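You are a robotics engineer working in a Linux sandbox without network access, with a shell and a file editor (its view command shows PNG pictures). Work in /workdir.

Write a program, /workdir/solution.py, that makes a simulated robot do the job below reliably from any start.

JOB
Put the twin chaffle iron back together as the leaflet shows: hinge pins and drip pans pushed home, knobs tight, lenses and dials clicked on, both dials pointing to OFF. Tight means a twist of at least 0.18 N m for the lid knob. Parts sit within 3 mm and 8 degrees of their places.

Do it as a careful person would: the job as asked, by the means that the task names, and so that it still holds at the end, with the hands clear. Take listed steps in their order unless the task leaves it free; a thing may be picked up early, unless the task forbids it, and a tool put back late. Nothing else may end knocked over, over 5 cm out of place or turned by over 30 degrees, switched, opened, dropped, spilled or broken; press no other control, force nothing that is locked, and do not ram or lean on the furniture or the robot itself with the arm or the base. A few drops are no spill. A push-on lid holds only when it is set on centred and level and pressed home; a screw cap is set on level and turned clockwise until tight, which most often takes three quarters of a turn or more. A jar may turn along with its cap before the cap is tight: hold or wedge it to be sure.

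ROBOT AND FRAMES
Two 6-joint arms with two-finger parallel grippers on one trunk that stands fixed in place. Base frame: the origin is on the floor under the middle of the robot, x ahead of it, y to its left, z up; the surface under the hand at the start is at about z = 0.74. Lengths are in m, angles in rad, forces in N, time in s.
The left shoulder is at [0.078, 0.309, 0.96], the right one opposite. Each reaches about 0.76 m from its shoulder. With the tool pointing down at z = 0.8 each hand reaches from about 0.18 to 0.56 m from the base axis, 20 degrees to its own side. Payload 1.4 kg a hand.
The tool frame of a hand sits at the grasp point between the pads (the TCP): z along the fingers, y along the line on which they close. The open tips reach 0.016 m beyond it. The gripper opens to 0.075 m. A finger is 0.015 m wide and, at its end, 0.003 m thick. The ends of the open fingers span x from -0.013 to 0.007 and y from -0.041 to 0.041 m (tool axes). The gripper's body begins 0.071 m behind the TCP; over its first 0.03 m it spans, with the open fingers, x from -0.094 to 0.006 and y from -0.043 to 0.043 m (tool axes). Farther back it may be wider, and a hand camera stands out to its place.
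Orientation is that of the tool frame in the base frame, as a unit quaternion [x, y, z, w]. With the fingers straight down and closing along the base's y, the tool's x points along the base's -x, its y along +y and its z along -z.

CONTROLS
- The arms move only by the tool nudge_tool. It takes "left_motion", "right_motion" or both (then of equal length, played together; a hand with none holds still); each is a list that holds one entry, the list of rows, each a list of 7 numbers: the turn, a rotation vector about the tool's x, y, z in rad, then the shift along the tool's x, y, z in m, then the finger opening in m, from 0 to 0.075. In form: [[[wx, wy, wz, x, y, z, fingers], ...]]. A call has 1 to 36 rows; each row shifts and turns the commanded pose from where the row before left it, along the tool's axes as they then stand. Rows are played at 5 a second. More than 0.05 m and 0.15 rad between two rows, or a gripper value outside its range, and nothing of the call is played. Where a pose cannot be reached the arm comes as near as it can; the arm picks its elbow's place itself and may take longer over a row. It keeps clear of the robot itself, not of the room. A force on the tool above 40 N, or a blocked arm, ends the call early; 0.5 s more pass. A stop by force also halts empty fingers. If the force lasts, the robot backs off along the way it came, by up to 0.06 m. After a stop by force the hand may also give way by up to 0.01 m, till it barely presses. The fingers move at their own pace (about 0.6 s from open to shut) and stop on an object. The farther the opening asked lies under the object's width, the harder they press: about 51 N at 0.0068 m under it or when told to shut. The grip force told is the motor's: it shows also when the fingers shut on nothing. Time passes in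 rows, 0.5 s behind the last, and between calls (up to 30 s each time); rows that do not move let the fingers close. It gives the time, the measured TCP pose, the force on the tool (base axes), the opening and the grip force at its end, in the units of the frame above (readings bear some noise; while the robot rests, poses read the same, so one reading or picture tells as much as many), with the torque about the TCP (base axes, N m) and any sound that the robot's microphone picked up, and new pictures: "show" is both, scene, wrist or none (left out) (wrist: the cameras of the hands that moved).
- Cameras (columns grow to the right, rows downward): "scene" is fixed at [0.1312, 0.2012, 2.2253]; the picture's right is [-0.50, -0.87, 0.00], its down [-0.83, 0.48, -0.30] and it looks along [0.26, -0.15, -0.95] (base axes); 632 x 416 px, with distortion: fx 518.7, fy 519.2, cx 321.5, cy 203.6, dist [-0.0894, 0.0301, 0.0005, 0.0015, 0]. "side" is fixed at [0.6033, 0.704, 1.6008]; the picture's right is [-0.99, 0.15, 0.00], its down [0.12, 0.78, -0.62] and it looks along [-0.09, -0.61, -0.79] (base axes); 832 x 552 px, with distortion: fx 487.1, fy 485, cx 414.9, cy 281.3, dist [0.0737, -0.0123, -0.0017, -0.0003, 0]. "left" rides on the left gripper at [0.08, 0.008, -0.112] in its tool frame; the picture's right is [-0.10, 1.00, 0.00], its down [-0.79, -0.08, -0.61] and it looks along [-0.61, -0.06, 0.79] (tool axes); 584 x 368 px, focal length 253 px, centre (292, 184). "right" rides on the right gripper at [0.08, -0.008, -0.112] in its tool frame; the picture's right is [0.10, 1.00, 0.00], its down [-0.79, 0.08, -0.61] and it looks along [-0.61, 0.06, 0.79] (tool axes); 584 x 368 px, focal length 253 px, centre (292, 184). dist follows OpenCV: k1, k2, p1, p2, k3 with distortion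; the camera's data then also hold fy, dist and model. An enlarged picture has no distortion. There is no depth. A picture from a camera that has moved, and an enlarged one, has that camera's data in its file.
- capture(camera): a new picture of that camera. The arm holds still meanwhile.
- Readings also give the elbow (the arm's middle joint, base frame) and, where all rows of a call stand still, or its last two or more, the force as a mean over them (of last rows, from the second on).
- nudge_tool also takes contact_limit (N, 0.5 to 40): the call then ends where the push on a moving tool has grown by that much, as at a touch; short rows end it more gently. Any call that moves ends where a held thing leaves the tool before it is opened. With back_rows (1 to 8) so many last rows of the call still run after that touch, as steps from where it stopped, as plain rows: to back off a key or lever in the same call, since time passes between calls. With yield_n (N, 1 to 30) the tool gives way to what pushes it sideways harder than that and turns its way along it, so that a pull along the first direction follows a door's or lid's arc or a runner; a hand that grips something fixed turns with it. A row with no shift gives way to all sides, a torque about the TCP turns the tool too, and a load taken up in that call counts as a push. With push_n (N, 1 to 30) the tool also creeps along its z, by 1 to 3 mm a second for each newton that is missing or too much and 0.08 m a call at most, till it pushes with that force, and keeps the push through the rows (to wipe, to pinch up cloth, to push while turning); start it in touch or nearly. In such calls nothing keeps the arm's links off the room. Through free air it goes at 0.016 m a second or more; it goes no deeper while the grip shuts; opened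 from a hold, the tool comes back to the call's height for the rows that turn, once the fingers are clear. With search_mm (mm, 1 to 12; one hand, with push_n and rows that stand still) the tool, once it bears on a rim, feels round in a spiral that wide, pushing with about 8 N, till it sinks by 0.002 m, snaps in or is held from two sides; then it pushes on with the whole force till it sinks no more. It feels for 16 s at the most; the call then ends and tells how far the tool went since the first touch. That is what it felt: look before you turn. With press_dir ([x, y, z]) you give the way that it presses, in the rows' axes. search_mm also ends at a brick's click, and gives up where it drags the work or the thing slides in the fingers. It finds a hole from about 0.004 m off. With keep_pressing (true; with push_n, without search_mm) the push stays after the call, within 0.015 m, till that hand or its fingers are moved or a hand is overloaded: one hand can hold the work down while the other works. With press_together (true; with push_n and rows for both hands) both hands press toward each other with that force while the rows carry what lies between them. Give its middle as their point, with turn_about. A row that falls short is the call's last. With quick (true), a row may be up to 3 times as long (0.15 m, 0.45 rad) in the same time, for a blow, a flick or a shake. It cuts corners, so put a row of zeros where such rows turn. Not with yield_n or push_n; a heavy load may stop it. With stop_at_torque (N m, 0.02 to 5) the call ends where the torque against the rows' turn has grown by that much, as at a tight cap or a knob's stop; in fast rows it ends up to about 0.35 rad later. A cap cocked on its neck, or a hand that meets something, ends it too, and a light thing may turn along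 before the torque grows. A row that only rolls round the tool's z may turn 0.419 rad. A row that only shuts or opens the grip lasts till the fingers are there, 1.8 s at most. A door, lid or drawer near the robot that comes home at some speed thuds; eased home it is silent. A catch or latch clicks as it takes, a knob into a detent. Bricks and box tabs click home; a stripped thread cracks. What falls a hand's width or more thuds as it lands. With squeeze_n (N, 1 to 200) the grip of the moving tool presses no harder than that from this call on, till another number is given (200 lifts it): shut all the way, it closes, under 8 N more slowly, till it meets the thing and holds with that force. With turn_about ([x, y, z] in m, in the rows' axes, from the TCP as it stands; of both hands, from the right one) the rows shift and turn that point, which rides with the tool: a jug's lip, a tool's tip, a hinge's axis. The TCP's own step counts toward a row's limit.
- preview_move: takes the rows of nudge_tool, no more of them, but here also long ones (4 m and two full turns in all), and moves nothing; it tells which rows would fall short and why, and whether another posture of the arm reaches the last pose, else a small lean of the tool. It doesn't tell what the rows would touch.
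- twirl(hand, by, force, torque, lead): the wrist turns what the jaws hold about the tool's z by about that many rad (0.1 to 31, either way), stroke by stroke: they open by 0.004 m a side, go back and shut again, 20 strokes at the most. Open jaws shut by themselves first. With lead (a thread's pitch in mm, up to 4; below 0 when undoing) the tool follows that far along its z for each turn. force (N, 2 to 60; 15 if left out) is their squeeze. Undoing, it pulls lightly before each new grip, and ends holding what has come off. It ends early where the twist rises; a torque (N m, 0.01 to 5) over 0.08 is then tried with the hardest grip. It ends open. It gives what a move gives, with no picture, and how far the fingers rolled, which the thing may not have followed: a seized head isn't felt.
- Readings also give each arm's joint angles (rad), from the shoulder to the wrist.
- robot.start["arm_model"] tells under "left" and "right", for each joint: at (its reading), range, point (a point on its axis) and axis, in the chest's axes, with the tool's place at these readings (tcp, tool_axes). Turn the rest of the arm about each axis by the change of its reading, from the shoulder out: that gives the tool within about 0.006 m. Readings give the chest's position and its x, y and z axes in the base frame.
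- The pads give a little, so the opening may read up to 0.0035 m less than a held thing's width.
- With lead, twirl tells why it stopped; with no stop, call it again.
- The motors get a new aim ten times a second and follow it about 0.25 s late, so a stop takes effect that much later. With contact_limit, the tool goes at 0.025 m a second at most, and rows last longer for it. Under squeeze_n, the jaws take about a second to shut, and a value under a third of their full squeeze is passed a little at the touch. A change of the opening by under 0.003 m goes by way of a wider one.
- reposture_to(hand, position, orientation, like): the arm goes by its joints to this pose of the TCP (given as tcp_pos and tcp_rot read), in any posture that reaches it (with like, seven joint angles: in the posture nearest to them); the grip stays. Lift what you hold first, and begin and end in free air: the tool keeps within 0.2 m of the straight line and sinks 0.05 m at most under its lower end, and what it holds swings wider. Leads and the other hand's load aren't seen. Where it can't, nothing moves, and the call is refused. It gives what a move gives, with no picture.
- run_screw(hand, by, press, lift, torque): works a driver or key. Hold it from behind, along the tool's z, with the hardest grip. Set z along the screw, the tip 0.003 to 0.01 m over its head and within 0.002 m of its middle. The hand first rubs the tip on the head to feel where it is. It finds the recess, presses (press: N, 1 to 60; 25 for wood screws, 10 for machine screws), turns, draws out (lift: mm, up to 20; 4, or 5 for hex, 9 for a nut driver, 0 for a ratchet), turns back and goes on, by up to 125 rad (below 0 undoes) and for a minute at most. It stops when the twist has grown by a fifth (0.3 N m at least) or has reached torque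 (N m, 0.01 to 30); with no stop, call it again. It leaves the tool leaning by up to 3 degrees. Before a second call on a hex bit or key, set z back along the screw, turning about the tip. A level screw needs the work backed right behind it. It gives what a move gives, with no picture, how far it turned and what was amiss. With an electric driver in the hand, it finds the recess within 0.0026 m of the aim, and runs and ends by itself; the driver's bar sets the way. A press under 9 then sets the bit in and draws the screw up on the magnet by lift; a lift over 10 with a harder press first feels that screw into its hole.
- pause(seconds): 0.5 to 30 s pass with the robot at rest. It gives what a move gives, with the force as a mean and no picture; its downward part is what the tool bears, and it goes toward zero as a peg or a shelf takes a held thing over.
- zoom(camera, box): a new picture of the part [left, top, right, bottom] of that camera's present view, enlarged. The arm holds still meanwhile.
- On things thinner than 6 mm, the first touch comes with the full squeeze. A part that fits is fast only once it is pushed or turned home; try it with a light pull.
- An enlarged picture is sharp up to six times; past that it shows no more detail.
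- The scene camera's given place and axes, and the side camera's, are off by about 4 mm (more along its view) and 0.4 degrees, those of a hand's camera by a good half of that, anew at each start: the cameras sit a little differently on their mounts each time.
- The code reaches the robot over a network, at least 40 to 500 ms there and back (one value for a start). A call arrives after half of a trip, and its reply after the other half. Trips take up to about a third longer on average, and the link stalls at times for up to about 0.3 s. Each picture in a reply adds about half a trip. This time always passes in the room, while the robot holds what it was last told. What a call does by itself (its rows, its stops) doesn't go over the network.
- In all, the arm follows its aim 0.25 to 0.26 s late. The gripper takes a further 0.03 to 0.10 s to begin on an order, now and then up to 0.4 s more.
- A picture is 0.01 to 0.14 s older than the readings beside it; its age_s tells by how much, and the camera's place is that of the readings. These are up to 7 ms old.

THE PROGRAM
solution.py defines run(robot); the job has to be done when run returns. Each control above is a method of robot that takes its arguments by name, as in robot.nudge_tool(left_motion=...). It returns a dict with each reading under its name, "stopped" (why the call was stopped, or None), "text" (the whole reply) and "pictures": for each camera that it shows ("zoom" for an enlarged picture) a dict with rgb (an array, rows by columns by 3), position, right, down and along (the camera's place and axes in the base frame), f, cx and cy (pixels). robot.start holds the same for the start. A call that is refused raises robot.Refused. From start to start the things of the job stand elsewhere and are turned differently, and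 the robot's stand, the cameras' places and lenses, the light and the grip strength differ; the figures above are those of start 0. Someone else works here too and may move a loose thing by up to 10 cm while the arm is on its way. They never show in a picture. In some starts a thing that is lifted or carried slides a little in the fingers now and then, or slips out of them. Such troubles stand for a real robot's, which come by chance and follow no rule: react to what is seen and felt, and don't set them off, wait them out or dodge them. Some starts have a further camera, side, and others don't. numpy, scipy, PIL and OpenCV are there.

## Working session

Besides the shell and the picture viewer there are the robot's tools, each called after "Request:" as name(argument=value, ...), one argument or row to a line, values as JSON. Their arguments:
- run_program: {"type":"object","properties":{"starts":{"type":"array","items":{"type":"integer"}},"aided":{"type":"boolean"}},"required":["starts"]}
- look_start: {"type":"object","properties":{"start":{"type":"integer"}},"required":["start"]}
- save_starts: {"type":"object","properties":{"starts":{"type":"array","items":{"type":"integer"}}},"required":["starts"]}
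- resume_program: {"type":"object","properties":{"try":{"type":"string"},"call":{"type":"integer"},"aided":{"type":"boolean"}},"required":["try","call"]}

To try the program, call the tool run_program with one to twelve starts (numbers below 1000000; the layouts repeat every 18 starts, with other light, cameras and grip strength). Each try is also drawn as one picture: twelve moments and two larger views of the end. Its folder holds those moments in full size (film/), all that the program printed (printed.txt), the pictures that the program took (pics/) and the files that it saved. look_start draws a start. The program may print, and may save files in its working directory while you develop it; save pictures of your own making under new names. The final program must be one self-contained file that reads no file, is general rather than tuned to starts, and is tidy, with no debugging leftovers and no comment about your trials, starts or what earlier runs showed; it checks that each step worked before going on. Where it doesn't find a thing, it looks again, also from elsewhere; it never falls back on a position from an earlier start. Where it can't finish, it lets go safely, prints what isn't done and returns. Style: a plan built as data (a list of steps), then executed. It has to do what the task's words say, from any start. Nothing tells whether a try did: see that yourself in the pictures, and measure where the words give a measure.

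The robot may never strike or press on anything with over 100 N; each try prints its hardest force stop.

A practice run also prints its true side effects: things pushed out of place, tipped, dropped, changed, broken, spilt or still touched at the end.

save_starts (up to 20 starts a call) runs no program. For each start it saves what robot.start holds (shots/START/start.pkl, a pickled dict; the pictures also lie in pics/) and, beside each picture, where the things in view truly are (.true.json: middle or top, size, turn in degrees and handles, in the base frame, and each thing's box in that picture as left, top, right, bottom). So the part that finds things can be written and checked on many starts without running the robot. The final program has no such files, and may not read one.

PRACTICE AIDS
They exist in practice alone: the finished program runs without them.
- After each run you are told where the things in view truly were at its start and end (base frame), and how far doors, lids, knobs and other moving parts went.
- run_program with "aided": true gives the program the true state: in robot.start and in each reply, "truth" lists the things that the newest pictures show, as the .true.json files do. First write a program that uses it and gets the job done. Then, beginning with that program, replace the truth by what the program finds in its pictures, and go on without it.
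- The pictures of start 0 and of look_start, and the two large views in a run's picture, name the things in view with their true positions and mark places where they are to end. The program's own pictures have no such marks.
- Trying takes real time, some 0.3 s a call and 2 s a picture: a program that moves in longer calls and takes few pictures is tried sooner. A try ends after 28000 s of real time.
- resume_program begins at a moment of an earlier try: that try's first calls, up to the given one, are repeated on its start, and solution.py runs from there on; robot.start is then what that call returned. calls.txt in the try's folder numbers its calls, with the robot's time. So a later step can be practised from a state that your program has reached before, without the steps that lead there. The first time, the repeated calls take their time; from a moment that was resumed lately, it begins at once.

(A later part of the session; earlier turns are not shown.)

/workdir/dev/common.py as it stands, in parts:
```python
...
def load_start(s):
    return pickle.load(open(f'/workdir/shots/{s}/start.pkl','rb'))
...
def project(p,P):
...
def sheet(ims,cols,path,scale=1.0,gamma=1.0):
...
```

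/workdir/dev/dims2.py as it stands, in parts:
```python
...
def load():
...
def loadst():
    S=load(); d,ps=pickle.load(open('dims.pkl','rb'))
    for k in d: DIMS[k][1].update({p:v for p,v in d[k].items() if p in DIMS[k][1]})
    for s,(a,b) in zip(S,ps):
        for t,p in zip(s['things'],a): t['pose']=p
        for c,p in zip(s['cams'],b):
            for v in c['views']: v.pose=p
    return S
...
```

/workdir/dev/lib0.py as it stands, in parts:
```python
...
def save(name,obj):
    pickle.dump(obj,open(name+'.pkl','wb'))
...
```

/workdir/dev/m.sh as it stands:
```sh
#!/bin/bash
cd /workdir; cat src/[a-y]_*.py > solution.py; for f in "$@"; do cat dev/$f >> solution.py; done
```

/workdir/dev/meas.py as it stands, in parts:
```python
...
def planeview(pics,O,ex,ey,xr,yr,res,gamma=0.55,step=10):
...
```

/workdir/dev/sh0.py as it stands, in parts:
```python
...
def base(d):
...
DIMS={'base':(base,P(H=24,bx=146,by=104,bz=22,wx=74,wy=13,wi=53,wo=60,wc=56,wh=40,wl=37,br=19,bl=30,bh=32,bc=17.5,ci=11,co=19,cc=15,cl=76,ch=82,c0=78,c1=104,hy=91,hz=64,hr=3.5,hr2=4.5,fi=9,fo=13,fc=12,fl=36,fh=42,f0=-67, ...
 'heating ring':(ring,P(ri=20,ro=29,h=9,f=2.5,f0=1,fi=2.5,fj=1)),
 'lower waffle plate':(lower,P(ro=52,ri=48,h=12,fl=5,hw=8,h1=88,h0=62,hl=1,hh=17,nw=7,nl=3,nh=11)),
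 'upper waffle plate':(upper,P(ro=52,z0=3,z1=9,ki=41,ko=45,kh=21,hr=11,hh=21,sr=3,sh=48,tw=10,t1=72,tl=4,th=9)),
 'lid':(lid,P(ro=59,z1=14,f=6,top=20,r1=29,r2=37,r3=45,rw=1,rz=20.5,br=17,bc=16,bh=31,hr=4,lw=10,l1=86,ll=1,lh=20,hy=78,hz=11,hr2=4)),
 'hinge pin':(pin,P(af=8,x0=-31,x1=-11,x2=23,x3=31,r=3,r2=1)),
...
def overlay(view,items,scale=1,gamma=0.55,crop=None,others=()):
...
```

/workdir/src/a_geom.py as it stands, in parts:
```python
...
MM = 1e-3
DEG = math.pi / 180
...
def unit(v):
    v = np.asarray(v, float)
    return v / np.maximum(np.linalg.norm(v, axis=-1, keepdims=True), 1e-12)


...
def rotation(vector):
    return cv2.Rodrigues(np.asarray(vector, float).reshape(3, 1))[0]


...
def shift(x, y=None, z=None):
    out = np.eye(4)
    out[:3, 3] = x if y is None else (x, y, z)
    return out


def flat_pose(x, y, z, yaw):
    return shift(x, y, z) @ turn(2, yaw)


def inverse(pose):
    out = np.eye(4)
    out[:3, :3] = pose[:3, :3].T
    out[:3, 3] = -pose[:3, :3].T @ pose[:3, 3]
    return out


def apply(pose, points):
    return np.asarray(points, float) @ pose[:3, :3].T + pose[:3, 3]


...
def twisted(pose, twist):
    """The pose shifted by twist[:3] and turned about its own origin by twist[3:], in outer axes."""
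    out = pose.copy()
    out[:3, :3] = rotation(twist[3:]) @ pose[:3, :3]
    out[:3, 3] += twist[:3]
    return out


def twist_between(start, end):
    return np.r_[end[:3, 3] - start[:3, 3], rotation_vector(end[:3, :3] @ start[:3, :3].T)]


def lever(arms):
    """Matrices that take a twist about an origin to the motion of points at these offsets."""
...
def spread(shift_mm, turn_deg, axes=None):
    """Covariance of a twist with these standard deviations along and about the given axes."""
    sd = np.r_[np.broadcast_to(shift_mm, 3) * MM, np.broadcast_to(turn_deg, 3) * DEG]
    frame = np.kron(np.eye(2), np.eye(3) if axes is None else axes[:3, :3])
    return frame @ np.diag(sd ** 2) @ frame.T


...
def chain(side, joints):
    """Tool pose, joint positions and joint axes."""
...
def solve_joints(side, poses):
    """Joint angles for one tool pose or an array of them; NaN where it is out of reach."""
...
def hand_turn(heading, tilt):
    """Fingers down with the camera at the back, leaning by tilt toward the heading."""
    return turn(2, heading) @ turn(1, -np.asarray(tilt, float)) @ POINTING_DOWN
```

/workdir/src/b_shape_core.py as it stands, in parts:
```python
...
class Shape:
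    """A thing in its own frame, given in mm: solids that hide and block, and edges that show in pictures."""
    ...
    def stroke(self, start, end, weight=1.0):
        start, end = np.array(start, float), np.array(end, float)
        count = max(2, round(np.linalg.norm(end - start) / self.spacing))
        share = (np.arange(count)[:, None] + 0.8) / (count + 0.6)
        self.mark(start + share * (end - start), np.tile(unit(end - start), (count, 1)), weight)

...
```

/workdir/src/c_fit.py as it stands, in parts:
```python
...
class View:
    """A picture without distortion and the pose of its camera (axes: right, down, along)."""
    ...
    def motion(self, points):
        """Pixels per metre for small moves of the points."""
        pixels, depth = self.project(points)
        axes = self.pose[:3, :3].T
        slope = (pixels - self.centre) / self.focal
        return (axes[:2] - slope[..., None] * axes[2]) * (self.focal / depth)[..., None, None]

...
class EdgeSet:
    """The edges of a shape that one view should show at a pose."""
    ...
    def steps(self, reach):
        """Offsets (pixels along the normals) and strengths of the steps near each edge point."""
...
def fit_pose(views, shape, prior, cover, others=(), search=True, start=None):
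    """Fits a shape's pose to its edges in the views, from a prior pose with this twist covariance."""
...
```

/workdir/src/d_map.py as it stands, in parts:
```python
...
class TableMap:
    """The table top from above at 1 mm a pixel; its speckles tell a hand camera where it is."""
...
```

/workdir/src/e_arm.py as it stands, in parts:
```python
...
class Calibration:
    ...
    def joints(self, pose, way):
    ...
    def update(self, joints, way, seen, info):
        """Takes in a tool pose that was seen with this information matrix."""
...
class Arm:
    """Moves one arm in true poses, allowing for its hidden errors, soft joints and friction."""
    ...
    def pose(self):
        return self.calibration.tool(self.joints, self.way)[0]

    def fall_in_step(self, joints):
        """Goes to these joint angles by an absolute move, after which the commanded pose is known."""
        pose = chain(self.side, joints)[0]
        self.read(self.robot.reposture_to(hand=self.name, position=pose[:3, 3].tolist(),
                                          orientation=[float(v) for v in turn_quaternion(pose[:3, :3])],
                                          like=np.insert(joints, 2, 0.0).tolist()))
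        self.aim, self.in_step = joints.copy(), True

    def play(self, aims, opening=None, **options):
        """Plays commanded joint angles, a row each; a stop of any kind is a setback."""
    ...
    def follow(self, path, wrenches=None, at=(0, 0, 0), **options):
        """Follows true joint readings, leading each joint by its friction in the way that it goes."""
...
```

```bash
cd /workdir/dev; cat > v.py <<'E'
from sh0 import *
from common import sheet
D=pickle.load(open('../runs/009_start0/D.pkl','rb'))
ims=[z['rgb'] for p,zs in D['slot'] for z in zs]+[D['fing'][i][3]['rgb'] for i in (0,2,3)]+[D['fing'][i][2]['rgb'] for i in (1,3)]
sheet(ims,3,'/tmp/a.png',1,0.55)
np.set_printoptions(precision=1)
for size,q0,q,aim,got,e in D['log'][:20]: print(size,(q-q0)*1e3,(aim-got)*1e3,(got-q)*1e3,e[:3]*1e3)
E
python v.py
```

```text
0 [ -249.4   378.7 -1042.5   857.   -109.7  -101.5] [ -5.9  17.6 -21.8  17.7  -6.8  -3. ] [  0.9  -3.6  15.8 -11.7   0.8  -3. ] [-1.9 -1.9 -2.4]
10 [ 12.7  29.2 -74.3  45.5   6.4  11.1] [  7.4  18.8 -22.8  18.   12.1   6. ] [ -2.4  -4.8  16.8 -12.   -6.1  -0. ] [ 0.5  2.7 -2.1]
10 [-16.1  23.7 -26.8   2.6  -8.1 -13.9] [-4.3 13.5 -8.3  4.  -6.1  0.9] [-0.7  0.5  2.3  2.   0.1 -6.9] [-1.7 -1.  -1.1]
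10 [ 15.9 -33.4  58.9 -24.9   7.9  13.8] [  2.9 -23.9  14.  -13.2   5.5   7.5] [ 2.1  9.9 -8.   7.2  0.5 -1.5] [ 0.1  1.4 -3.7]
3 [ -2.9  12.3 -27.7  15.3  -1.4  -2.5] [-3.3 13.1 -8.   7.1 -5.7 -2.1] [-1.7  0.9  2.  -1.1 -0.3 -3.9] [-0.5 -0.5 -0.6]
3 [ -5.    6.9 -16.4   9.3  -2.4  -4.4] [ -5.4  14.7 -12.5  10.4  -7.3  -5.8] [ 0.4 -0.7  6.5 -4.4  1.3 -0.2] [-0.7 -0.3 -1.4]
3 [-5.8 -1.9  4.8 -3.1 -2.8 -5.1] [ -6.  -14.7   9.9  -8.2  -9.2  -8.4] [ 1.   0.7 -3.9  2.2  3.2  2.4] [ 0.3 -0.2  0.6]
1.5 [ 0.1 -8.4 16.4 -8.1  0.   0.1] [ -1.2 -12.2  -5.3   1.4  -0.8  -0.8] [ 1.1 -1.8 11.3 -7.4  0.8  0.7] [-1.1 -0.  -2.5]
1.5 [ 1.3 -5.6  6.3 -0.6  0.6  1.1] [  2.1 -17.4   6.   -2.4  -0.6   6.1] [ 2.9  3.4 -0.   3.  -0.  -0.1] [-1.2 -0.3 -2. ]
1.5 [-2.3  4.8 -7.5  2.5 -1.1 -2.1] [ -2.7  16.9 -13.2   9.3  -6.   -1.5] [-2.3 -2.9  7.2 -3.3 -0.  -4.5] [-0.3  0.9 -0.1]
10 [-12.1  44.8 -87.4  42.1  -5.8 -10.7] [ -4.   23.5 -29.2  21.1  -8.1  -4.3] [ -1.   -9.5  23.2 -15.1   2.1  -1.7] [-0.6  1.4 -1.3]
10 [ 12.6 -31.1  77.1 -45.5   6.   11. ] [  6.4 -19.9   7.9  -9.3  10.8   7.5] [-1.4  5.9 -1.9  3.3 -4.8 -1.5] [ 0.3  2.5 -3.2]
10 [  8.  -29.8  23.4   6.7   3.8   7.1] [  5.9 -14.1   1.8  10.2   9.3   9.1] [-0.9  0.1  4.2 -4.2 -3.3 -3.1] [ 0.1  0.  -1.1]
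3 [  1.   12.1 -29.   16.9   0.5   0.9] [  3.1  18.8 -15.   11.2   0.5   5.6] [ 1.9 -4.8  9.  -5.2 -0.9  0.4] [-1.1 -0.7  0.3]
3 [ -4.9   8.5 -17.3   8.6  -2.3  -4.4] [ -5.1  16.8 -17.8  12.1  -8.2  -9.2] [ 0.1 -2.8 11.8 -6.1  2.2  3.2] [-2.1 -1.4 -1.9]
3 [-2.8 -7.   3.1  3.8 -1.3 -2.4] [ -4.4 -18.8  10.3   4.3  -5.8  -6.8] [-0.6  4.8 -4.3  1.7 -0.2  0.8] [ 0.4  0.1 -1.7]
1.5 [-2.6  3.6 -7.3  3.7 -1.2 -2.3] [ -5.1  16.  -14.4  11.7  -8.2  -7.9] [ 0.1 -2.   8.4 -5.7  2.2  1.9] [-0.4  0.5 -0.9]
1.5 [ 1.2 -6.6  8.9 -2.3  0.6  1.1] [  1.5 -20.2  16.4 -10.3   0.3   4.5] [  3.5   6.2 -10.4   4.3  -0.9   1.5] [ 0.3 -1.7 -0.5]
1.5 [ -0.5   7.9 -12.4   4.5  -0.2  -0.5] [  0.2  21.8 -21.4  11.7  -1.2   0.4] [ 0.4 -7.8 15.4 -5.7  1.4  0.1] [-1.6  0.9 -0.1]
0 [-226.2 -519.8  836.4  173.1  -37.6  505.5] [ -4.2 -17.6  11.2   3.8  -6.5   6.7] [-0.8  3.6 -5.2  2.2  1.3 -0.7] [ 0.9 -0.2 -0.2]
```

View /tmp/a.png

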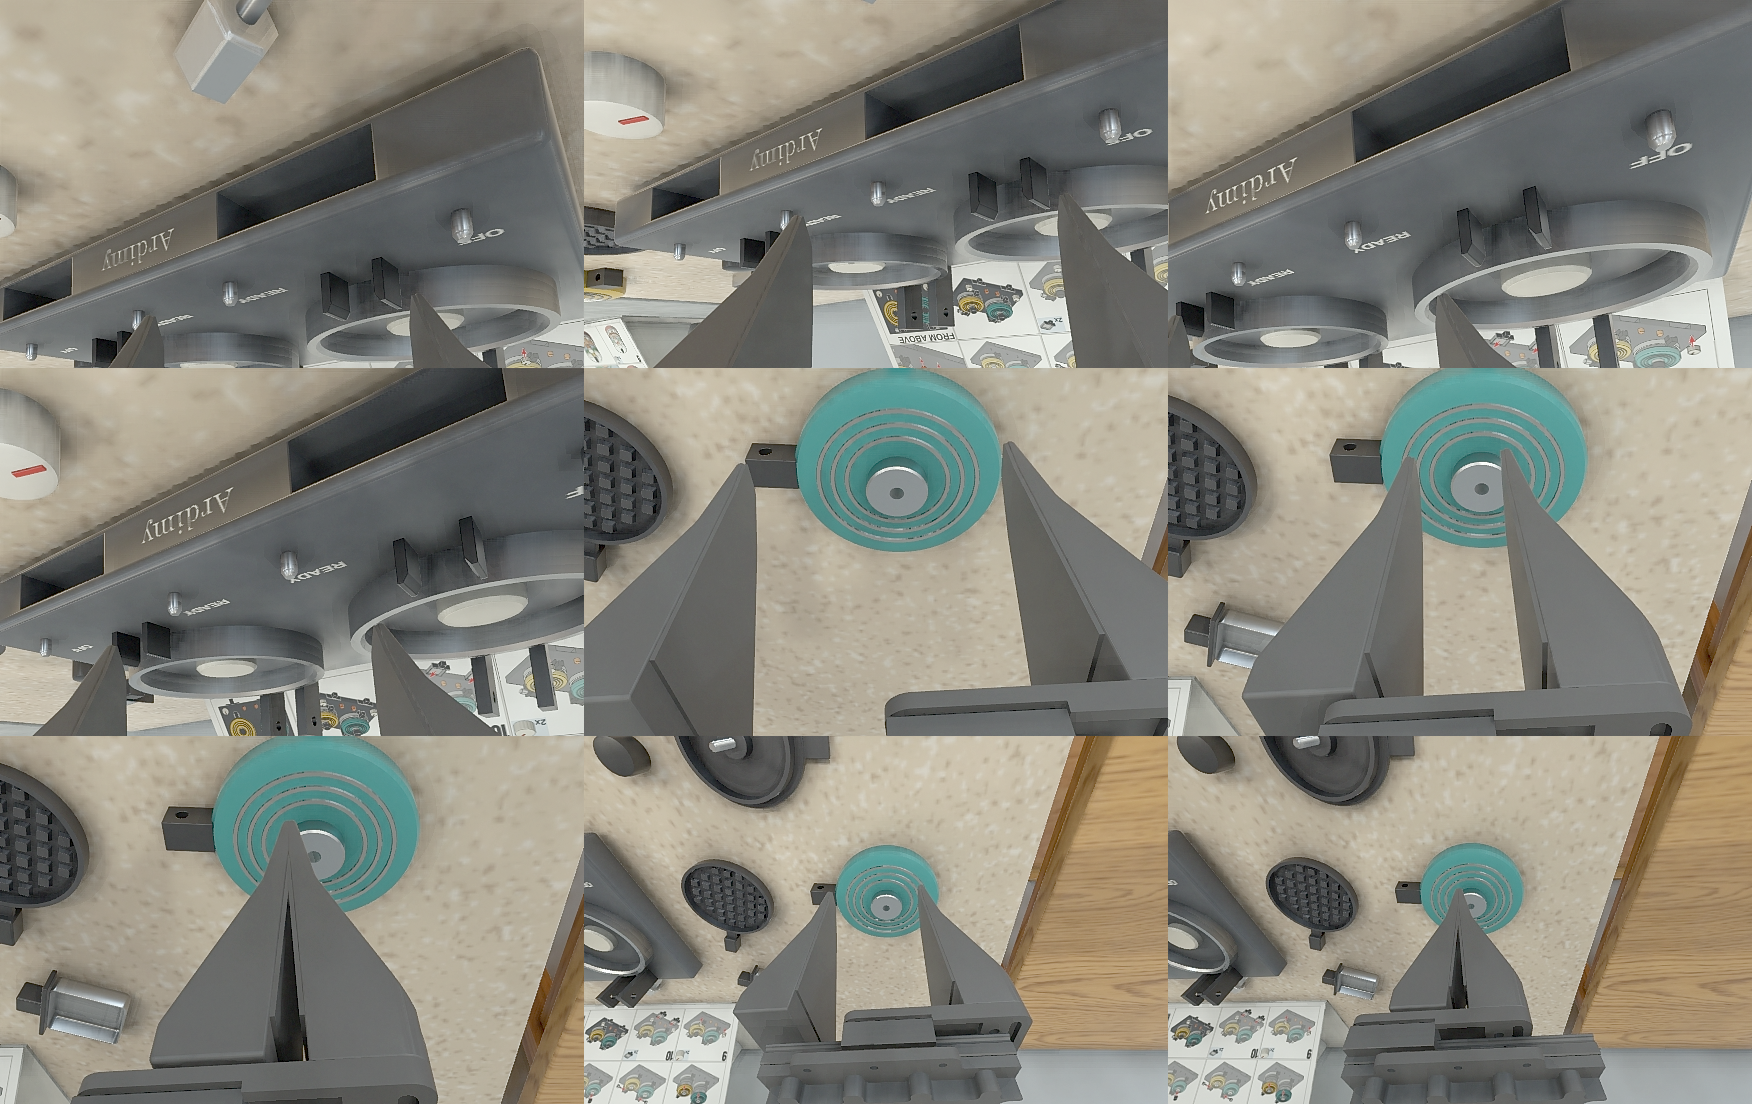

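```bash
cd /workdir/dev; cat > e6.py <<'E'
import pickle
np.set_printoptions(precision=1,suppress=True,linewidth=170)
def jmove(A,pose,**kw):
    q=A.calibration.joints(pose,A.way); n=int(np.abs(q-A.joints).max()/0.09)+2
    s=0.5-0.5*np.cos(np.arange(1,n+1)/n*np.pi)
    return A.follow([A.joints+(q-A.joints)*t for t in s]+[q],**kw)
def run(robot):
    L=[]
    A=Arm(robot,'left')
    A.fall_in_step(solve_joints(A.side,shift(0.45,A.side*0.42,0.88)@hand_turn(0,0)))
    rng=np.random.default_rng(0)
    band=np.array([5,14,-9,8,6,6])*1e-3
    for pi,(pos,hd,th) in enumerate((((0.55,0.05,0.88),-0.4,30),((0.42,0.2,0.86),0.3,10),((0.55,0.1,0.86),-0.4,40))):
        P0=shift(*pos)@hand_turn(hd,th*DEG); jmove(A,P0)
        for rep in range(6):
          for m in range(4):
            P=shift(unit(rng.normal(size=3))*7*MM)@P0; q=solve_joints(1,P); q0=A.joints.copy()
            if m==0:
                A.follow([q0+(q-q0)*0.5,q,q]); L.append((pi,'lead',q0,q,A.joints.copy()))
                A.play([A.aim]*8); L.append((pi,'lead+hold',q0,q,A.joints.copy())); continue
            if m==1: amp=np.repeat(np.array([1.7,-1.5,1.3,-1.1,0.9,-0.7]),2)
            if m==2: amp=np.linspace(2.5,0.6,12)*(-1)**np.arange(12)
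            if m==3: amp=np.linspace(1.6,0.8,8)*(-1)**np.arange(8)
            A.play([q]+[q+a*band for a in amp]+[q]); L.append((pi,f'dith{m}',q0,q,A.joints.copy()))
        print('pose',pi,q)
        for k in ('lead','lead+hold','dith1','dith2','dith3'):
            E=np.array([l[4]-l[3] for l in L if l[:2]==(pi,k)])*1e3; C=np.array([twist_between(chain(1,l[3])[0],chain(1,l[4])[0])[:3] for l in L if l[:2]==(pi,k)])*1e3
            print(k,E.mean(0),E.std(0),C.mean(0),C.std(0))
    pickle.dump(L,open('L.pkl','wb'))
E
./m.sh e6.py
```

```text
(no output)
```

Request:
run_program(
  starts=[2],
  aided=true,
)

```text
start 2: the program ran to its end; ended at 238 s after 94 calls; force stops 0; side effects: none; picture: runs/010_start2/film.png
truly, at the start (base frame, m): twin chaffle iron base middle [0.523, -0.08, 0.781], turned -93.0 degrees; heating ring middle [0.325, 0.137, 0.744], turned -99.0 degrees; lower waffle plate middle [0.471, 0.153, 0.748], turned 90.0 degrees; upper waffle plate middle [0.342, 0.35, 0.764], turned 143.0 degrees; teal iron lid middle [0.553, 0.355, 0.755], turned 2.0 degrees; hinge pin middle [0.666, 0.127, 0.748], turned -64.0 degrees; drip pan middle [0.678, 0.261, 0.75], turned 86.0 degrees; heating ring middle [0.327, -0.02, 0.744], turned -119.0 degrees; lower waffle plate middle [0.476, -0.321, 0.748], turned -98.0 degrees; upper waffle plate middle [0.404, -0.529, 0.764], turned -56.0 degrees; yellow iron lid middle [0.588, -0.558, 0.755], turned 160.0 degrees; hinge pin middle [0.708, -0.415, 0.748], turned 25.0 degrees; drip pan middle [0.64, -0.312, 0.75], turned -132.0 degrees; lid knob middle [0.361, 0.221, 0.75], turned 129.0 degrees; heat dial middle [0.318, -0.281, 0.749], turned 168.0 degrees; lamp lens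 middle [0.28, 0.052, 0.747], turned 126.0 degrees
truly, at the end (base frame, m): twin chaffle iron base middle [0.523, -0.08, 0.781], turned -93.0 degrees; heating ring middle [0.325, 0.137, 0.744], turned -99.0 degrees; lower waffle plate middle [0.471, 0.153, 0.748], turned 90.0 degrees; upper waffle plate middle [0.342, 0.35, 0.764], turned 143.0 degrees; teal iron lid middle [0.553, 0.355, 0.755], turned 2.0 degrees; hinge pin middle [0.666, 0.127, 0.748], turned -64.0 degrees; drip pan middle [0.678, 0.261, 0.75], turned 86.0 degrees; heating ring middle [0.327, -0.02, 0.744], turned -119.0 degrees; lower waffle plate middle [0.476, -0.321, 0.748], turned -98.0 degrees; upper waffle plate middle [0.404, -0.529, 0.764], turned -56.0 degrees; yellow iron lid middle [0.588, -0.558, 0.755], turned 160.0 degrees; hinge pin middle [0.708, -0.415, 0.748], turned 25.0 degrees; drip pan middle [0.64, -0.312, 0.75], turned -132.0 degrees; lid knob middle [0.361, 0.221, 0.75], turned 129.0 degrees; heat dial middle [0.318, -0.281, 0.749], turned 168.0 degrees; lamp lens middle [0.28, 0.052, 0.747], turned 126.0 degrees
pose 0 [0.5 0.8 1.1 0.7 1.6 0.1]
lead [-0.9  5.1 -4.7  4.3 -1.   0.1] [1.5 6.5 9.7 5.6 2.  2.2] [-0.   0.4 -1.5] [1.2 0.9 0.8]
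lead+hold [-0.9  4.9 -4.6  4.2 -1.   0.1] [1.3 6.3 9.5 5.9 2.  2.3] [ 0.   0.4 -1.4] [1.1 0.8 0.7]
dith1 [-0.2  5.6  0.5  0.2 -0.9  0.6] [1.7 2.7 5.4 3.4 1.9 2.2] [-0.6  0.3 -3.1] [1.1 0.6 0.7]
dith2 [-1.2  3.3  1.2 -0.  -1.8 -0.5] [1.5 2.7 3.1 1.3 2.4 1.5] [-0.3  0.6 -2.2] [0.4 0.6 1.1]
dith3 [-1.2  3.6 -1.2  0.5  0.2  2.5] [1.3 5.1 5.1 3.7 1.8 1.4] [ 0.2  0.6 -1.5] [0.8 0.9 2.8]
pose 1 [0.2 0.5 1.7 0.8 1.7 0.5]
lead [ 0.7  0.4  3.  -1.8 -2.6  0.7] [1.4 2.6 3.8 4.  1.5 2.4] [-0.8 -0.5 -0.8] [0.9 0.4 0.9]
lead+hold [ 0.7  0.5  2.6 -1.9 -2.4  0.8] [1.4 2.5 4.  4.1 1.5 2.1] [-0.6 -0.6 -0.8] [0.7 0.4 0.8]
dith1 [-0.3 -1.7  3.5 -2.3 -2.3  0.6] [2.  2.3 2.2 2.3 0.9 2.1] [-0.5 -0.2 -0.2] [0.6 0.7 0.5]
dith2 [ 0.4  0.1  1.7 -1.2 -3.   0.5] [1.3 0.7 1.2 2.5 1.  1.6] [-0.4 -0.6 -0.4] [0.3 0.3 0.4]
dith3 [-0.5 -0.2  2.3 -1.2 -3.   1. ] [1.8 4.1 2.4 1.5 1.8 2. ] [-0.5 -0.3 -0.4] [0.6 0.8 1. ]
pose 2 [ 0.4  0.6  1.5  0.3  1.6 -0. ]
lead [ 0.8 -1.6  6.  -6.  -1.4  2.1] [0.8 1.7 4.7 4.8 4.6 1.8] [-0.7 -0.5 -0.6] [0.7 0.6 0.7]
lead+hold [ 0.7 -1.6  5.8 -6.  -1.3  2. ] [1.  1.6 4.3 4.7 3.9 1.7] [-0.6 -0.5 -0.5] [0.6 0.6 0.7]
dith1 [ 0.1  0.4  2.2 -2.6 -2.   2.5] [1.  1.1 2.6 3.2 1.  1.4] [-0.4 -0.4 -0.7] [0.6 0.4 0.6]
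dith2 [ 0.5  0.4  1.7 -0.8 -2.6  1.8] [0.4 1.8 2.3 2.1 1.1 1.4] [-0.7 -0.6 -0.7] [0.8 0.6 0.6]
dith3 [-0.3 -1.1  0.2 -1.8 -1.7  1.9] [1.5 1.8 3.7 2.5 1.1 1.1] [ 0.3 -0.3  0.7] [0.6 1.  1.7]
```

```bash
cd /workdir/dev; export OMP_NUM_THREADS=1 OPENBLAS_NUM_THREADS=1; cat > fing.py <<'E'
from sh0 import *
from common import sheet
from scipy.optimize import least_squares
def mount(side):
    m=shift(0.0796,0.0078*side,-0.1118); m[:3,:3]=rotation([-0.4966,-0.5477,1.6011] if side>0 else [-0.5332,-0.4838,1.4148]); return m
if __name__=='__main__':
  ims=[]
  for run in ('009_start0','009_start11'):
    D=pickle.load(open(f'../runs/{run}/D.pkl','rb'))
    for n,w,p,z in D['fing']: print(n,w,end=' ')
    for i in (0,2,4,6):
        n,w,p,z=D['fing'][i]; v=View(z,mount(1 if n=='left' else -1)); sh=Shape(2)
        for s in (1,-1):
            for poly in ([(4.5,3,16),(6,5,5),(6,8,-5),(6,16,-20),(6,32,-55)],[(-7,0,16),(-19,0.6,0),(-33,1.2,-20),(-60,2.5,-57)],[(4.5,0,16),(6,0.4,5),(6,2.5,-55)]):
                q=np.array(poly,float); q[:,1]=s*(q[:,1]+w*500)
                for a,b in zip(q,q[1:]): sh.stroke(a,b)
        ims.append(overlay(v,[(sh,np.eye(4))]))
  sheet(ims[:6],3,'/tmp/a.png')
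E
python fing.py
```

```text
left 0.0747 left 0.05 left 0.025 left 0.0 right 0.0751 right 0.0499 right 0.0251 right 0.0 left 0.0749 left 0.05 left 0.0249 left 0.0 right 0.0749 right 0.0499 right 0.0249 right 0.0 
```

View /tmp/a.png

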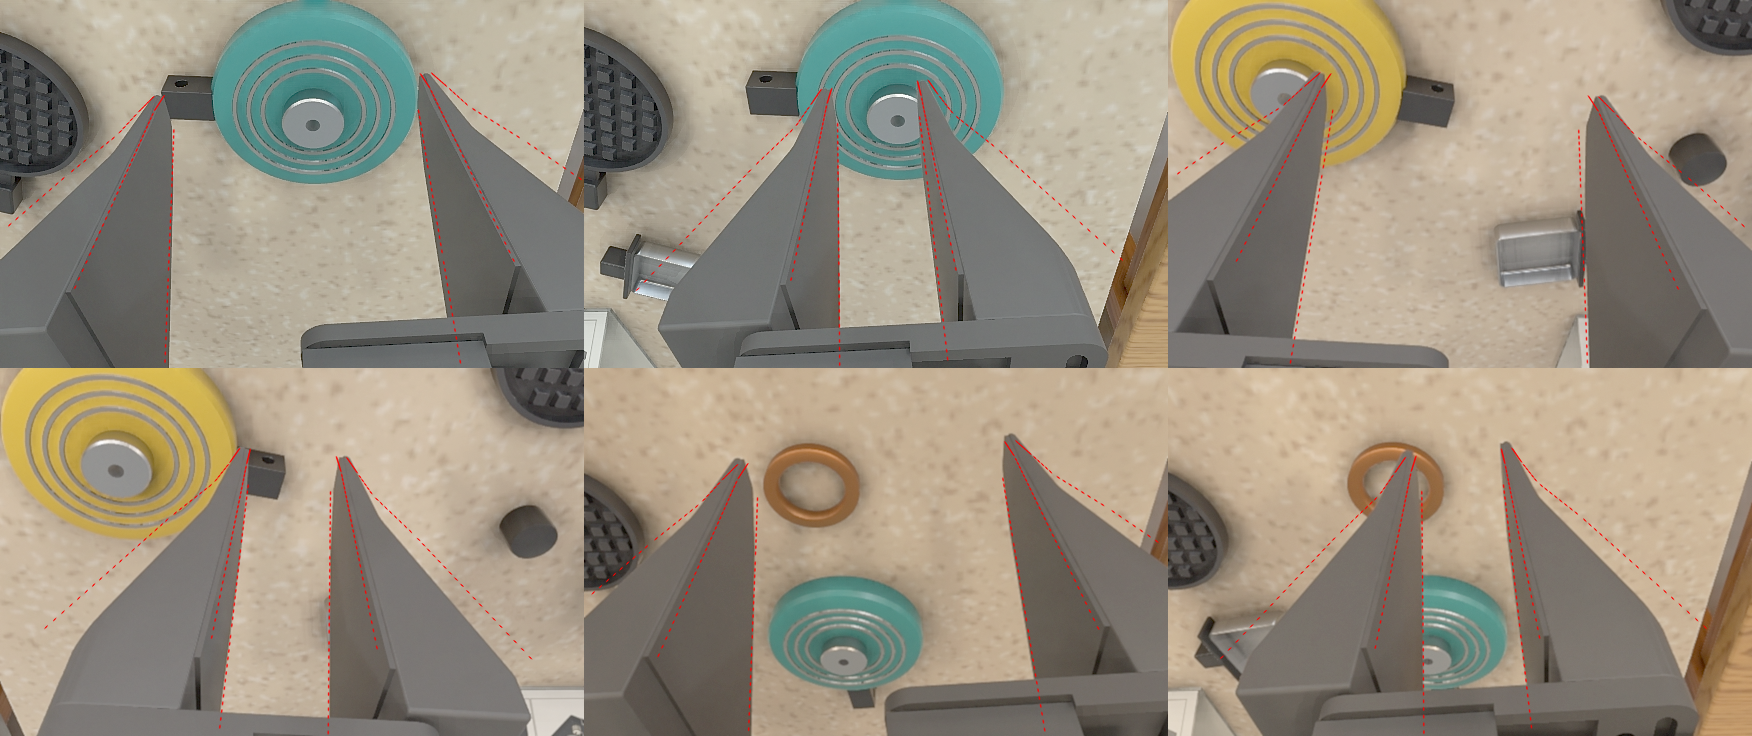

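```bash
cd /workdir/dev; export OMP_NUM_THREADS=1 OPENBLAS_NUM_THREADS=1; cat > fing2.py <<'E'
from fing import *
from scipy.spatial import cKDTree
d=P(o0=2.8,o1=5.8,kz=-8,o2=19,ox0=5,ox1=6,ox2=6,bx0=-7,bx1=-33,bx2=-57,by0=0,by1=1.2,by2=2.5,tx=4.8,ty=0.1,ty1=0.2,fx=6)
def fingers(d,w):
    sh=Shape(1.5)
    for s in (1,-1):
        for poly in ([(d.ox0,d.o0,15),(d.ox1,d.o1,d.kz),(d.ox2,d.o2,-48)],[(d.tx-1,d.ty,16),(d.bx0,d.by0,16),(d.bx1,d.by1,-20),(d.bx2,d.by2,-52)],[(d.tx,0.6,16),(d.tx,2.2,16)]):
            q=np.array(poly,float); q[:,1]=s*(q[:,1]+w*500)
            for a,b in zip(q,q[1:]): sh.stroke(a,b)
    return sh
cams=[]
for run in ('009_start0','009_start11'):
    D=pickle.load(open(f'../runs/{run}/D.pkl','rb'))
    for k,sg in ((0,1),(4,-1)):
        vs=[(View(z,mount(sg)),round(w/0.025)*0.025) for n,w,p,z in D['fing'][k:k+3]]
        r=fit_pose([vs[0][0]],fingers(d,0.075),np.eye(4),spread(2,0.2)); print(r.pose[:3,3]*1e3,r.seen)
        for v,_ in vs: v.pose=inverse(r.pose)@mount(sg)
        cams.append((mount(sg),vs))
keys=list(d); d0=np.array([d[k] for k in keys],float)
for gate in [1.5]*4+[1]*4+[0.5]*5+[0.3]*4:
    n=len(keys)+6*len(cams); H=np.zeros((n,n)); g=np.zeros(n); hit=tot=0
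    for i,k in enumerate(keys): s=0.1 if k in('ox1','ty') else 3; H[i,i]=1/s**2; g[i]=-(d[k]-d0[i])/s**2
    for ci,(prior,vs) in enumerate(cams):
        sl=slice(len(keys)+6*ci,len(keys)+6*ci+6); K=np.linalg.inv(spread(1.5,0.2)); H[sl,sl]+=K; g[sl]-=K@twist_between(prior,vs[0][0].pose)
        for v,w in vs:
            sh=fingers(d,w); e=EdgeSet(v,sh,np.eye(4),[]); per=v.focal/e.depth*MM; off,st=e.steps(2.5*gate*per.mean())
            tr=st*np.exp(-0.5*(off/(gate*per[:,None]))**2); ch=tr.argmax(1); r=np.arange(len(ch)); wt=tr[r,ch]/(0.3*per)**2; y=off[r,ch]; hit+=tr[r,ch].sum(); tot+=len(r)
            p0=sh.marks[:,:3]; ii=cKDTree(p0).query(e.local)[1]
            J3=[]
            for k in keys:
                p1=fingers(P({**d,k:d[k]+1e-6}),w).marks[:,:3]; J3.append((p1-p0)/1e-6 if p1.shape==p0.shape else 0*p0)
            mo=np.einsum('ni,nij->nj',e.normal,v.motion(e.local))
            J=np.c_[np.einsum('nj,pnj->np',mo,np.array(J3)[:,ii]),-np.einsum('nj,njk->nk',mo,lever(e.local-v.pose[:3,3]))]; cols=np.r_[np.arange(len(keys)),np.arange(sl.start,sl.stop)]
            H[np.ix_(cols,cols)]+=J.T@(J*wt[:,None]); g[cols]+=J.T@(wt*y)
    x=np.linalg.solve(H,g)
    for i,k in enumerate(keys): d[k]+=x[i]
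    for ci,(prior,vs) in enumerate(cams):
        po=twisted(vs[0][0].pose,x[len(keys)+6*ci:][:6])
        for v,_ in vs: v.pose=po
print(hit/tot,' '.join(f'{p}={v:.2f}' for p,v in d.items()))
for prior,vs in cams:
    print(twist_between(prior,vs[0][0].pose)*1e3)
    for v,w in vs:
        po=v.pose; v.pose=prior; r=fit_pose([v],fingers(d,w),np.eye(4),spread(2,0.25)); v.pose=po; print('    ',w,(r.pose[:3,3]-(prior@inverse(po))[:3,3])*1e3,round(r.seen,2),np.sqrt(np.diag(r.cover))*1e3)
sheet([overlay(vs[i][0],[(fingers(d,vs[i][1]),np.eye(4))],2)[60:500,230:1000] for (_,vs),i in zip(cams,(0,2,1,0))],2,'/tmp/a.png')
E
python fing2.py
```

```text
[-1.625 -0.608  5.949] 0.5530182302102112
[ 2.752 -0.13  -0.917] 0.5202723201029136
[ 1.096 -0.377  4.27 ] 0.4932085433342792
[-1.084 -0.734  5.129] 0.5169845024240664
0.8950163951076293 o0=3.10 o1=7.58 kz=-11.05 o2=22.65 ox0=5.81 ox1=6.02 ox2=6.45 bx0=-6.99 bx1=-37.39 bx2=-66.70 by0=-0.09 by1=1.20 by2=3.64 tx=6.02 ty=0.03 ty1=0.20 fx=6.00
[ 2.039  0.225  0.211  0.914 -2.552 -3.583]
     0.07500000000000001 [ 0.037 -0.015 -0.044] 0.89 [0.076 0.08  0.143 1.96  2.224 2.519]
     0.05 [-0.048 -0.048  0.132] 0.89 [0.102 0.057 0.198 1.52  2.33  2.113]
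     0.025 [-0.114 -0.016  0.079] 0.82 [0.195 0.05  0.384 1.394 2.556 1.929]
[-3.052  0.262  6.743 -0.578  3.164  1.663]
     0.07500000000000001 [ 0.021  0.018 -0.002] 0.87 [0.075 0.085 0.141 2.17  2.395 2.628]
     0.05 [-0.001  0.003 -0.006] 0.9 [0.096 0.059 0.191 1.532 2.234 2.25 ]
     0.025 [-0.163  0.041  0.45 ] 0.89 [0.177 0.047 0.354 1.366 2.546 1.906]
[-1.04   0.41   1.195 -2.006 -0.345  2.966]
     0.07500000000000001 [ 0.025 -0.011 -0.013] 0.85 [0.075 0.083 0.144 2.123 2.285 2.599]
     0.05 [-0.048 -0.008  0.049] 0.88 [0.099 0.058 0.196 1.587 2.334 2.16 ]
     0.025 [-0.079  0.018  0.179] 0.81 [0.187 0.049 0.38  1.413 2.547 2.007]
[ 0.993  0.413  0.55  -0.962  1.225 -2.718]
     0.07500000000000001 [ 0.013 -0.025  0.001] 0.88 [0.076 0.081 0.143 1.985 2.216 2.539]
     0.05 [-0.013 -0.002  0.01 ] 0.89 [0.1   0.056 0.198 1.524 2.251 2.156]
     0.025 [-0.068 -0.001  0.17 ] 0.84 [0.188 0.047 0.373 1.389 2.527 1.954]
```

View /tmp/a.png

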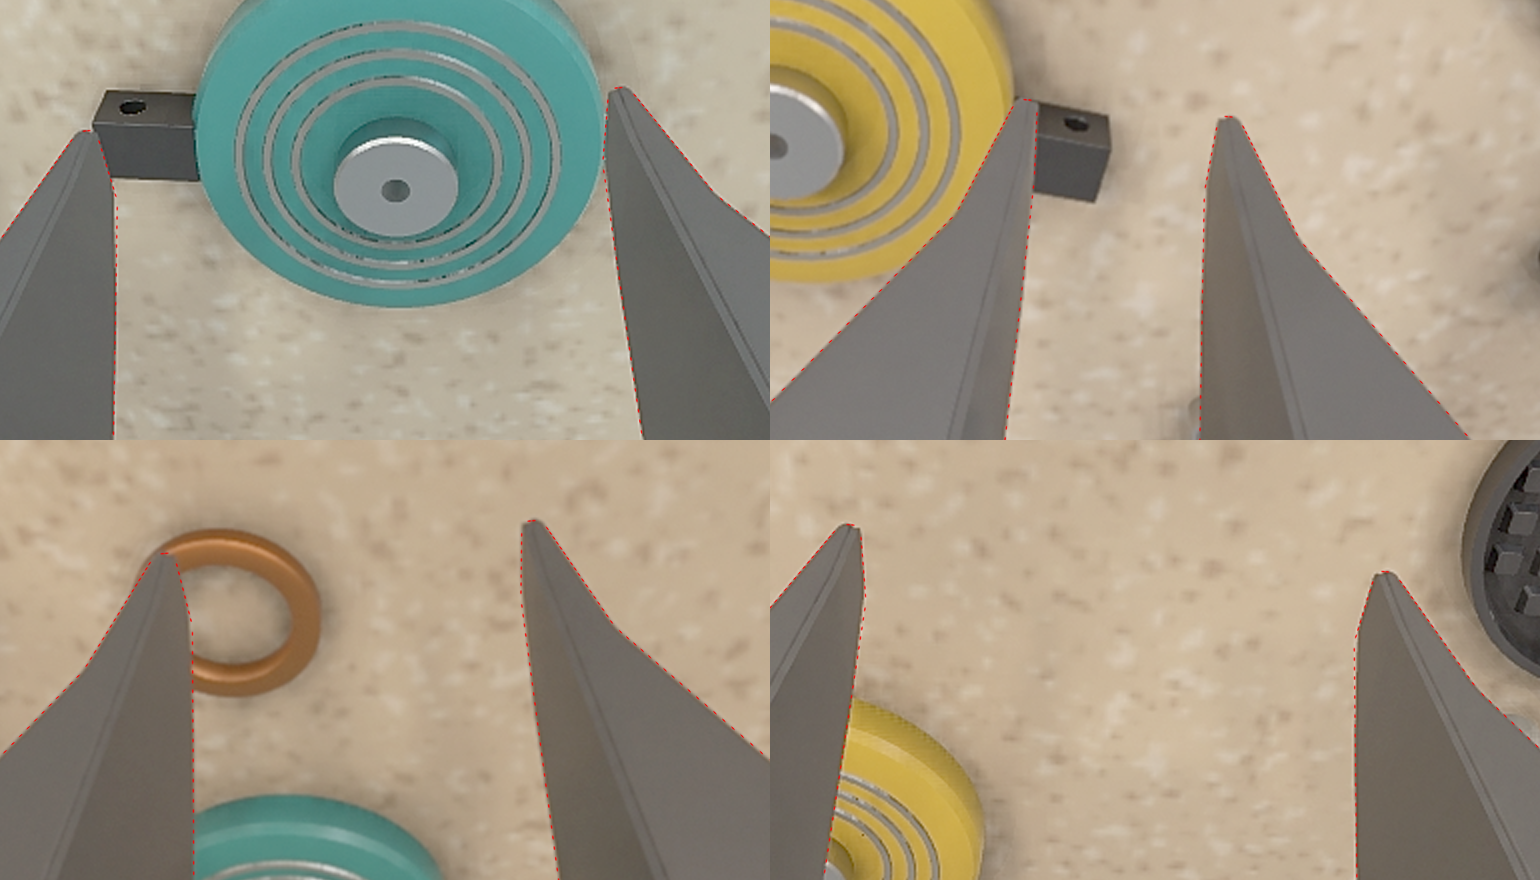

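```bash
cd /workdir/dev; cat > v.py <<'E'
from sh0 import *
from common import sheet
ims=[]
for s in range(18,27):
    D=pickle.load(open(f'../runs/007_start{s}/S.pkl','rb'))
    M=TableMap([View(p) for p in D['mosaic']]); ims.append(np.ascontiguousarray(M.rgb.transpose(1,0,2)[::-1,::-1]))
    print(s,np.median(M.rgb[300:1300,200:600].reshape(-1,3),0),D['scene']['position'])
sheet(ims,3,'/tmp/a.png',0.39,0.8)
E
python v.py
```

```text
18 [117.  95.  76.] [0.733 0.144 1.887]
19 [144. 121.  98.] [ 0.255 -0.318  1.923]
20 [119.  98.  76.] [0.268 0.235 1.867]
21 [153. 126.  96.] [ 0.234 -0.283  1.917]
22 [120.  94.  69.] [0.015 0.    2.185]
23 [134. 111.  87.] [ 0.048 -0.275  2.221]
24 [126. 102.  78.] [ 0.174 -0.092  1.936]
25 [105.  90.  69.] [ 0.273 -0.271  1.891]
26 [125. 103.  79.] [ 0.334 -0.228  2.317]
```

View /tmp/a.png

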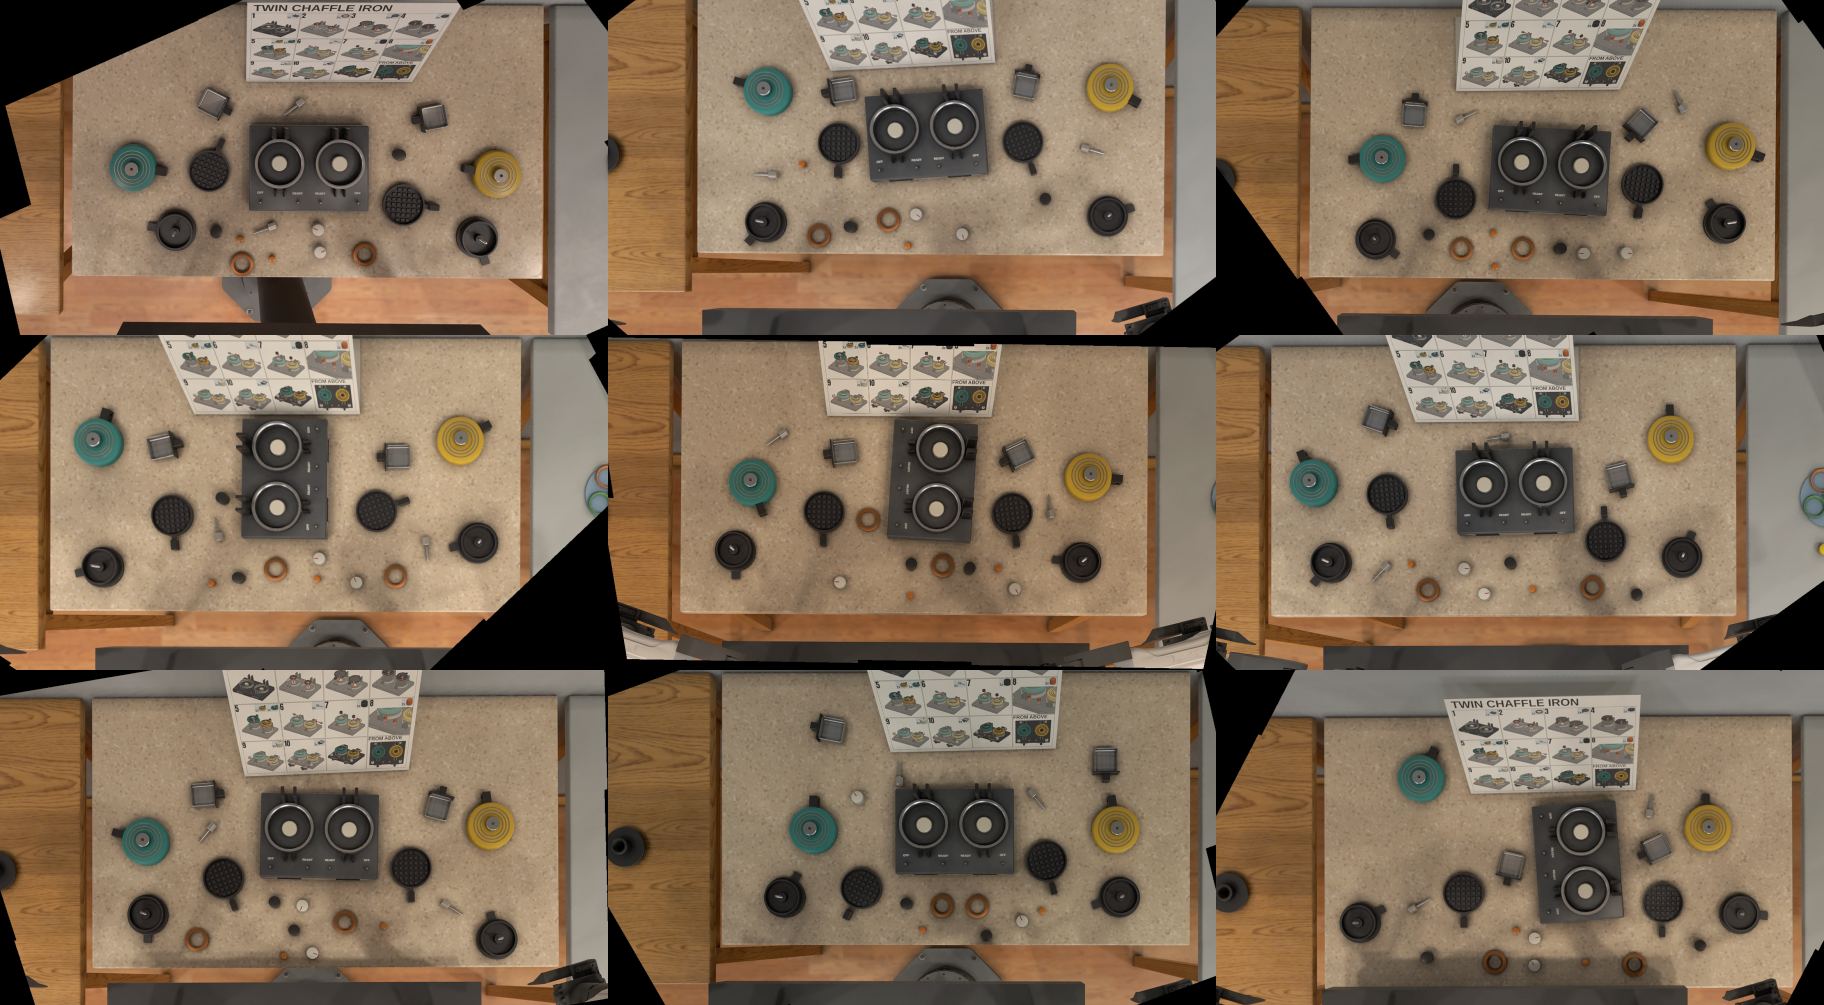

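```bash
cd /workdir/dev; export OMP_NUM_THREADS=1 OPENBLAS_NUM_THREADS=1; cat > v.py <<'E'
from dims2 import *
from common import sheet
from meas import planeview
S=loadst(); d=DIMS['base'][1]; d.update(H=34,wh=50,ch=82,cl=81.9,fh=50,hz=72,sh=27); sh=base(d); ims=[]
for run,B in (('009_start11',flat_pose(0.534,-0.02,0.74,-math.pi/2)),):
  D=pickle.load(open(f'../runs/{run}/D.pkl','rb'))
  for p,zs in D['slot'][:2]:
    vs=[View(p)]+[View(z) for z in zs]
    r=fit_pose(vs[:1],sh,B,spread(8,2.5)); r=fit_pose(vs,sh,r.pose,spread(2,0.5)); print(r.seen,twist_between(B,r.pose)*1e3)
    T=r.pose
    ims.append(planeview([p,zs[0]],apply(T,[0,-0.106,0]),T[:3,0],T[:3,2],(-115,-30),(-5,40),0.11,step=5))
    ims.append(planeview([p,zs[0]],apply(T,[0,-0.082,0]),T[:3,0],T[:3,2],(-130,-110),(25,55),0.08,step=5))
    ims.append(planeview([p,zs[1]],apply(T,[0,-0.082,0]),T[:3,0],T[:3,2],(-38,-18),(25,55),0.08,step=5))
H=max(i.shape[0] for i in ims); ims=[np.pad(i,((0,H-i.shape[0]),(0,0),(0,0))) for i in ims]
Image.fromarray(np.vstack([np.hstack(ims[:3]),np.hstack(ims[3:])])).save('/tmp/a.png')
for s in (18,26):
    D=pickle.load(open(f'../runs/007_start{s}/S.pkl','rb')); print([ (t['name'],t['tilt']) for t in D['truth'] if t['tilt']>0])
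# leaflet corners from side view of start 0
from common import load_start,project
p=load_start(0)['pictures']['side']
from scipy.optimize import least_squares
def corners(x): 
    T=flat_pose(x[0],x[1],0.74,x[2]); u=np.array([math.sin(x[3]),0,math.cos(x[3])])*x[5]
    return apply(T,[[0,x[4]/2,0],[0,-x[4]/2,0],u+[0,x[4]/2,0],u+[0,-x[4]/2,0]])
r=least_squares(lambda x:(project(p,corners(x))-[[305,332],[305,187],[180,260],[208,108]]).ravel(),[0.75,0,0,0.4,0.42,0.3]); print(r.x,r.fun)
E
python v.py
```

```text
0.34582330920550725 [ 3.4628 -6.4156  1.592  -1.0762 -8.2604 -0.5703]
0.5345861527654112 [ 0.8629 -4.807   3.1288 -0.2241 -8.7542 11.4884]
[]
[]
[ 0.747  -0.09   -0.0048  0.5688  0.4444  0.2928] [ 0.4436 -1.6138 -0.6807  1.4535 -0.507   1.3105  0.7825 -1.2505]
```

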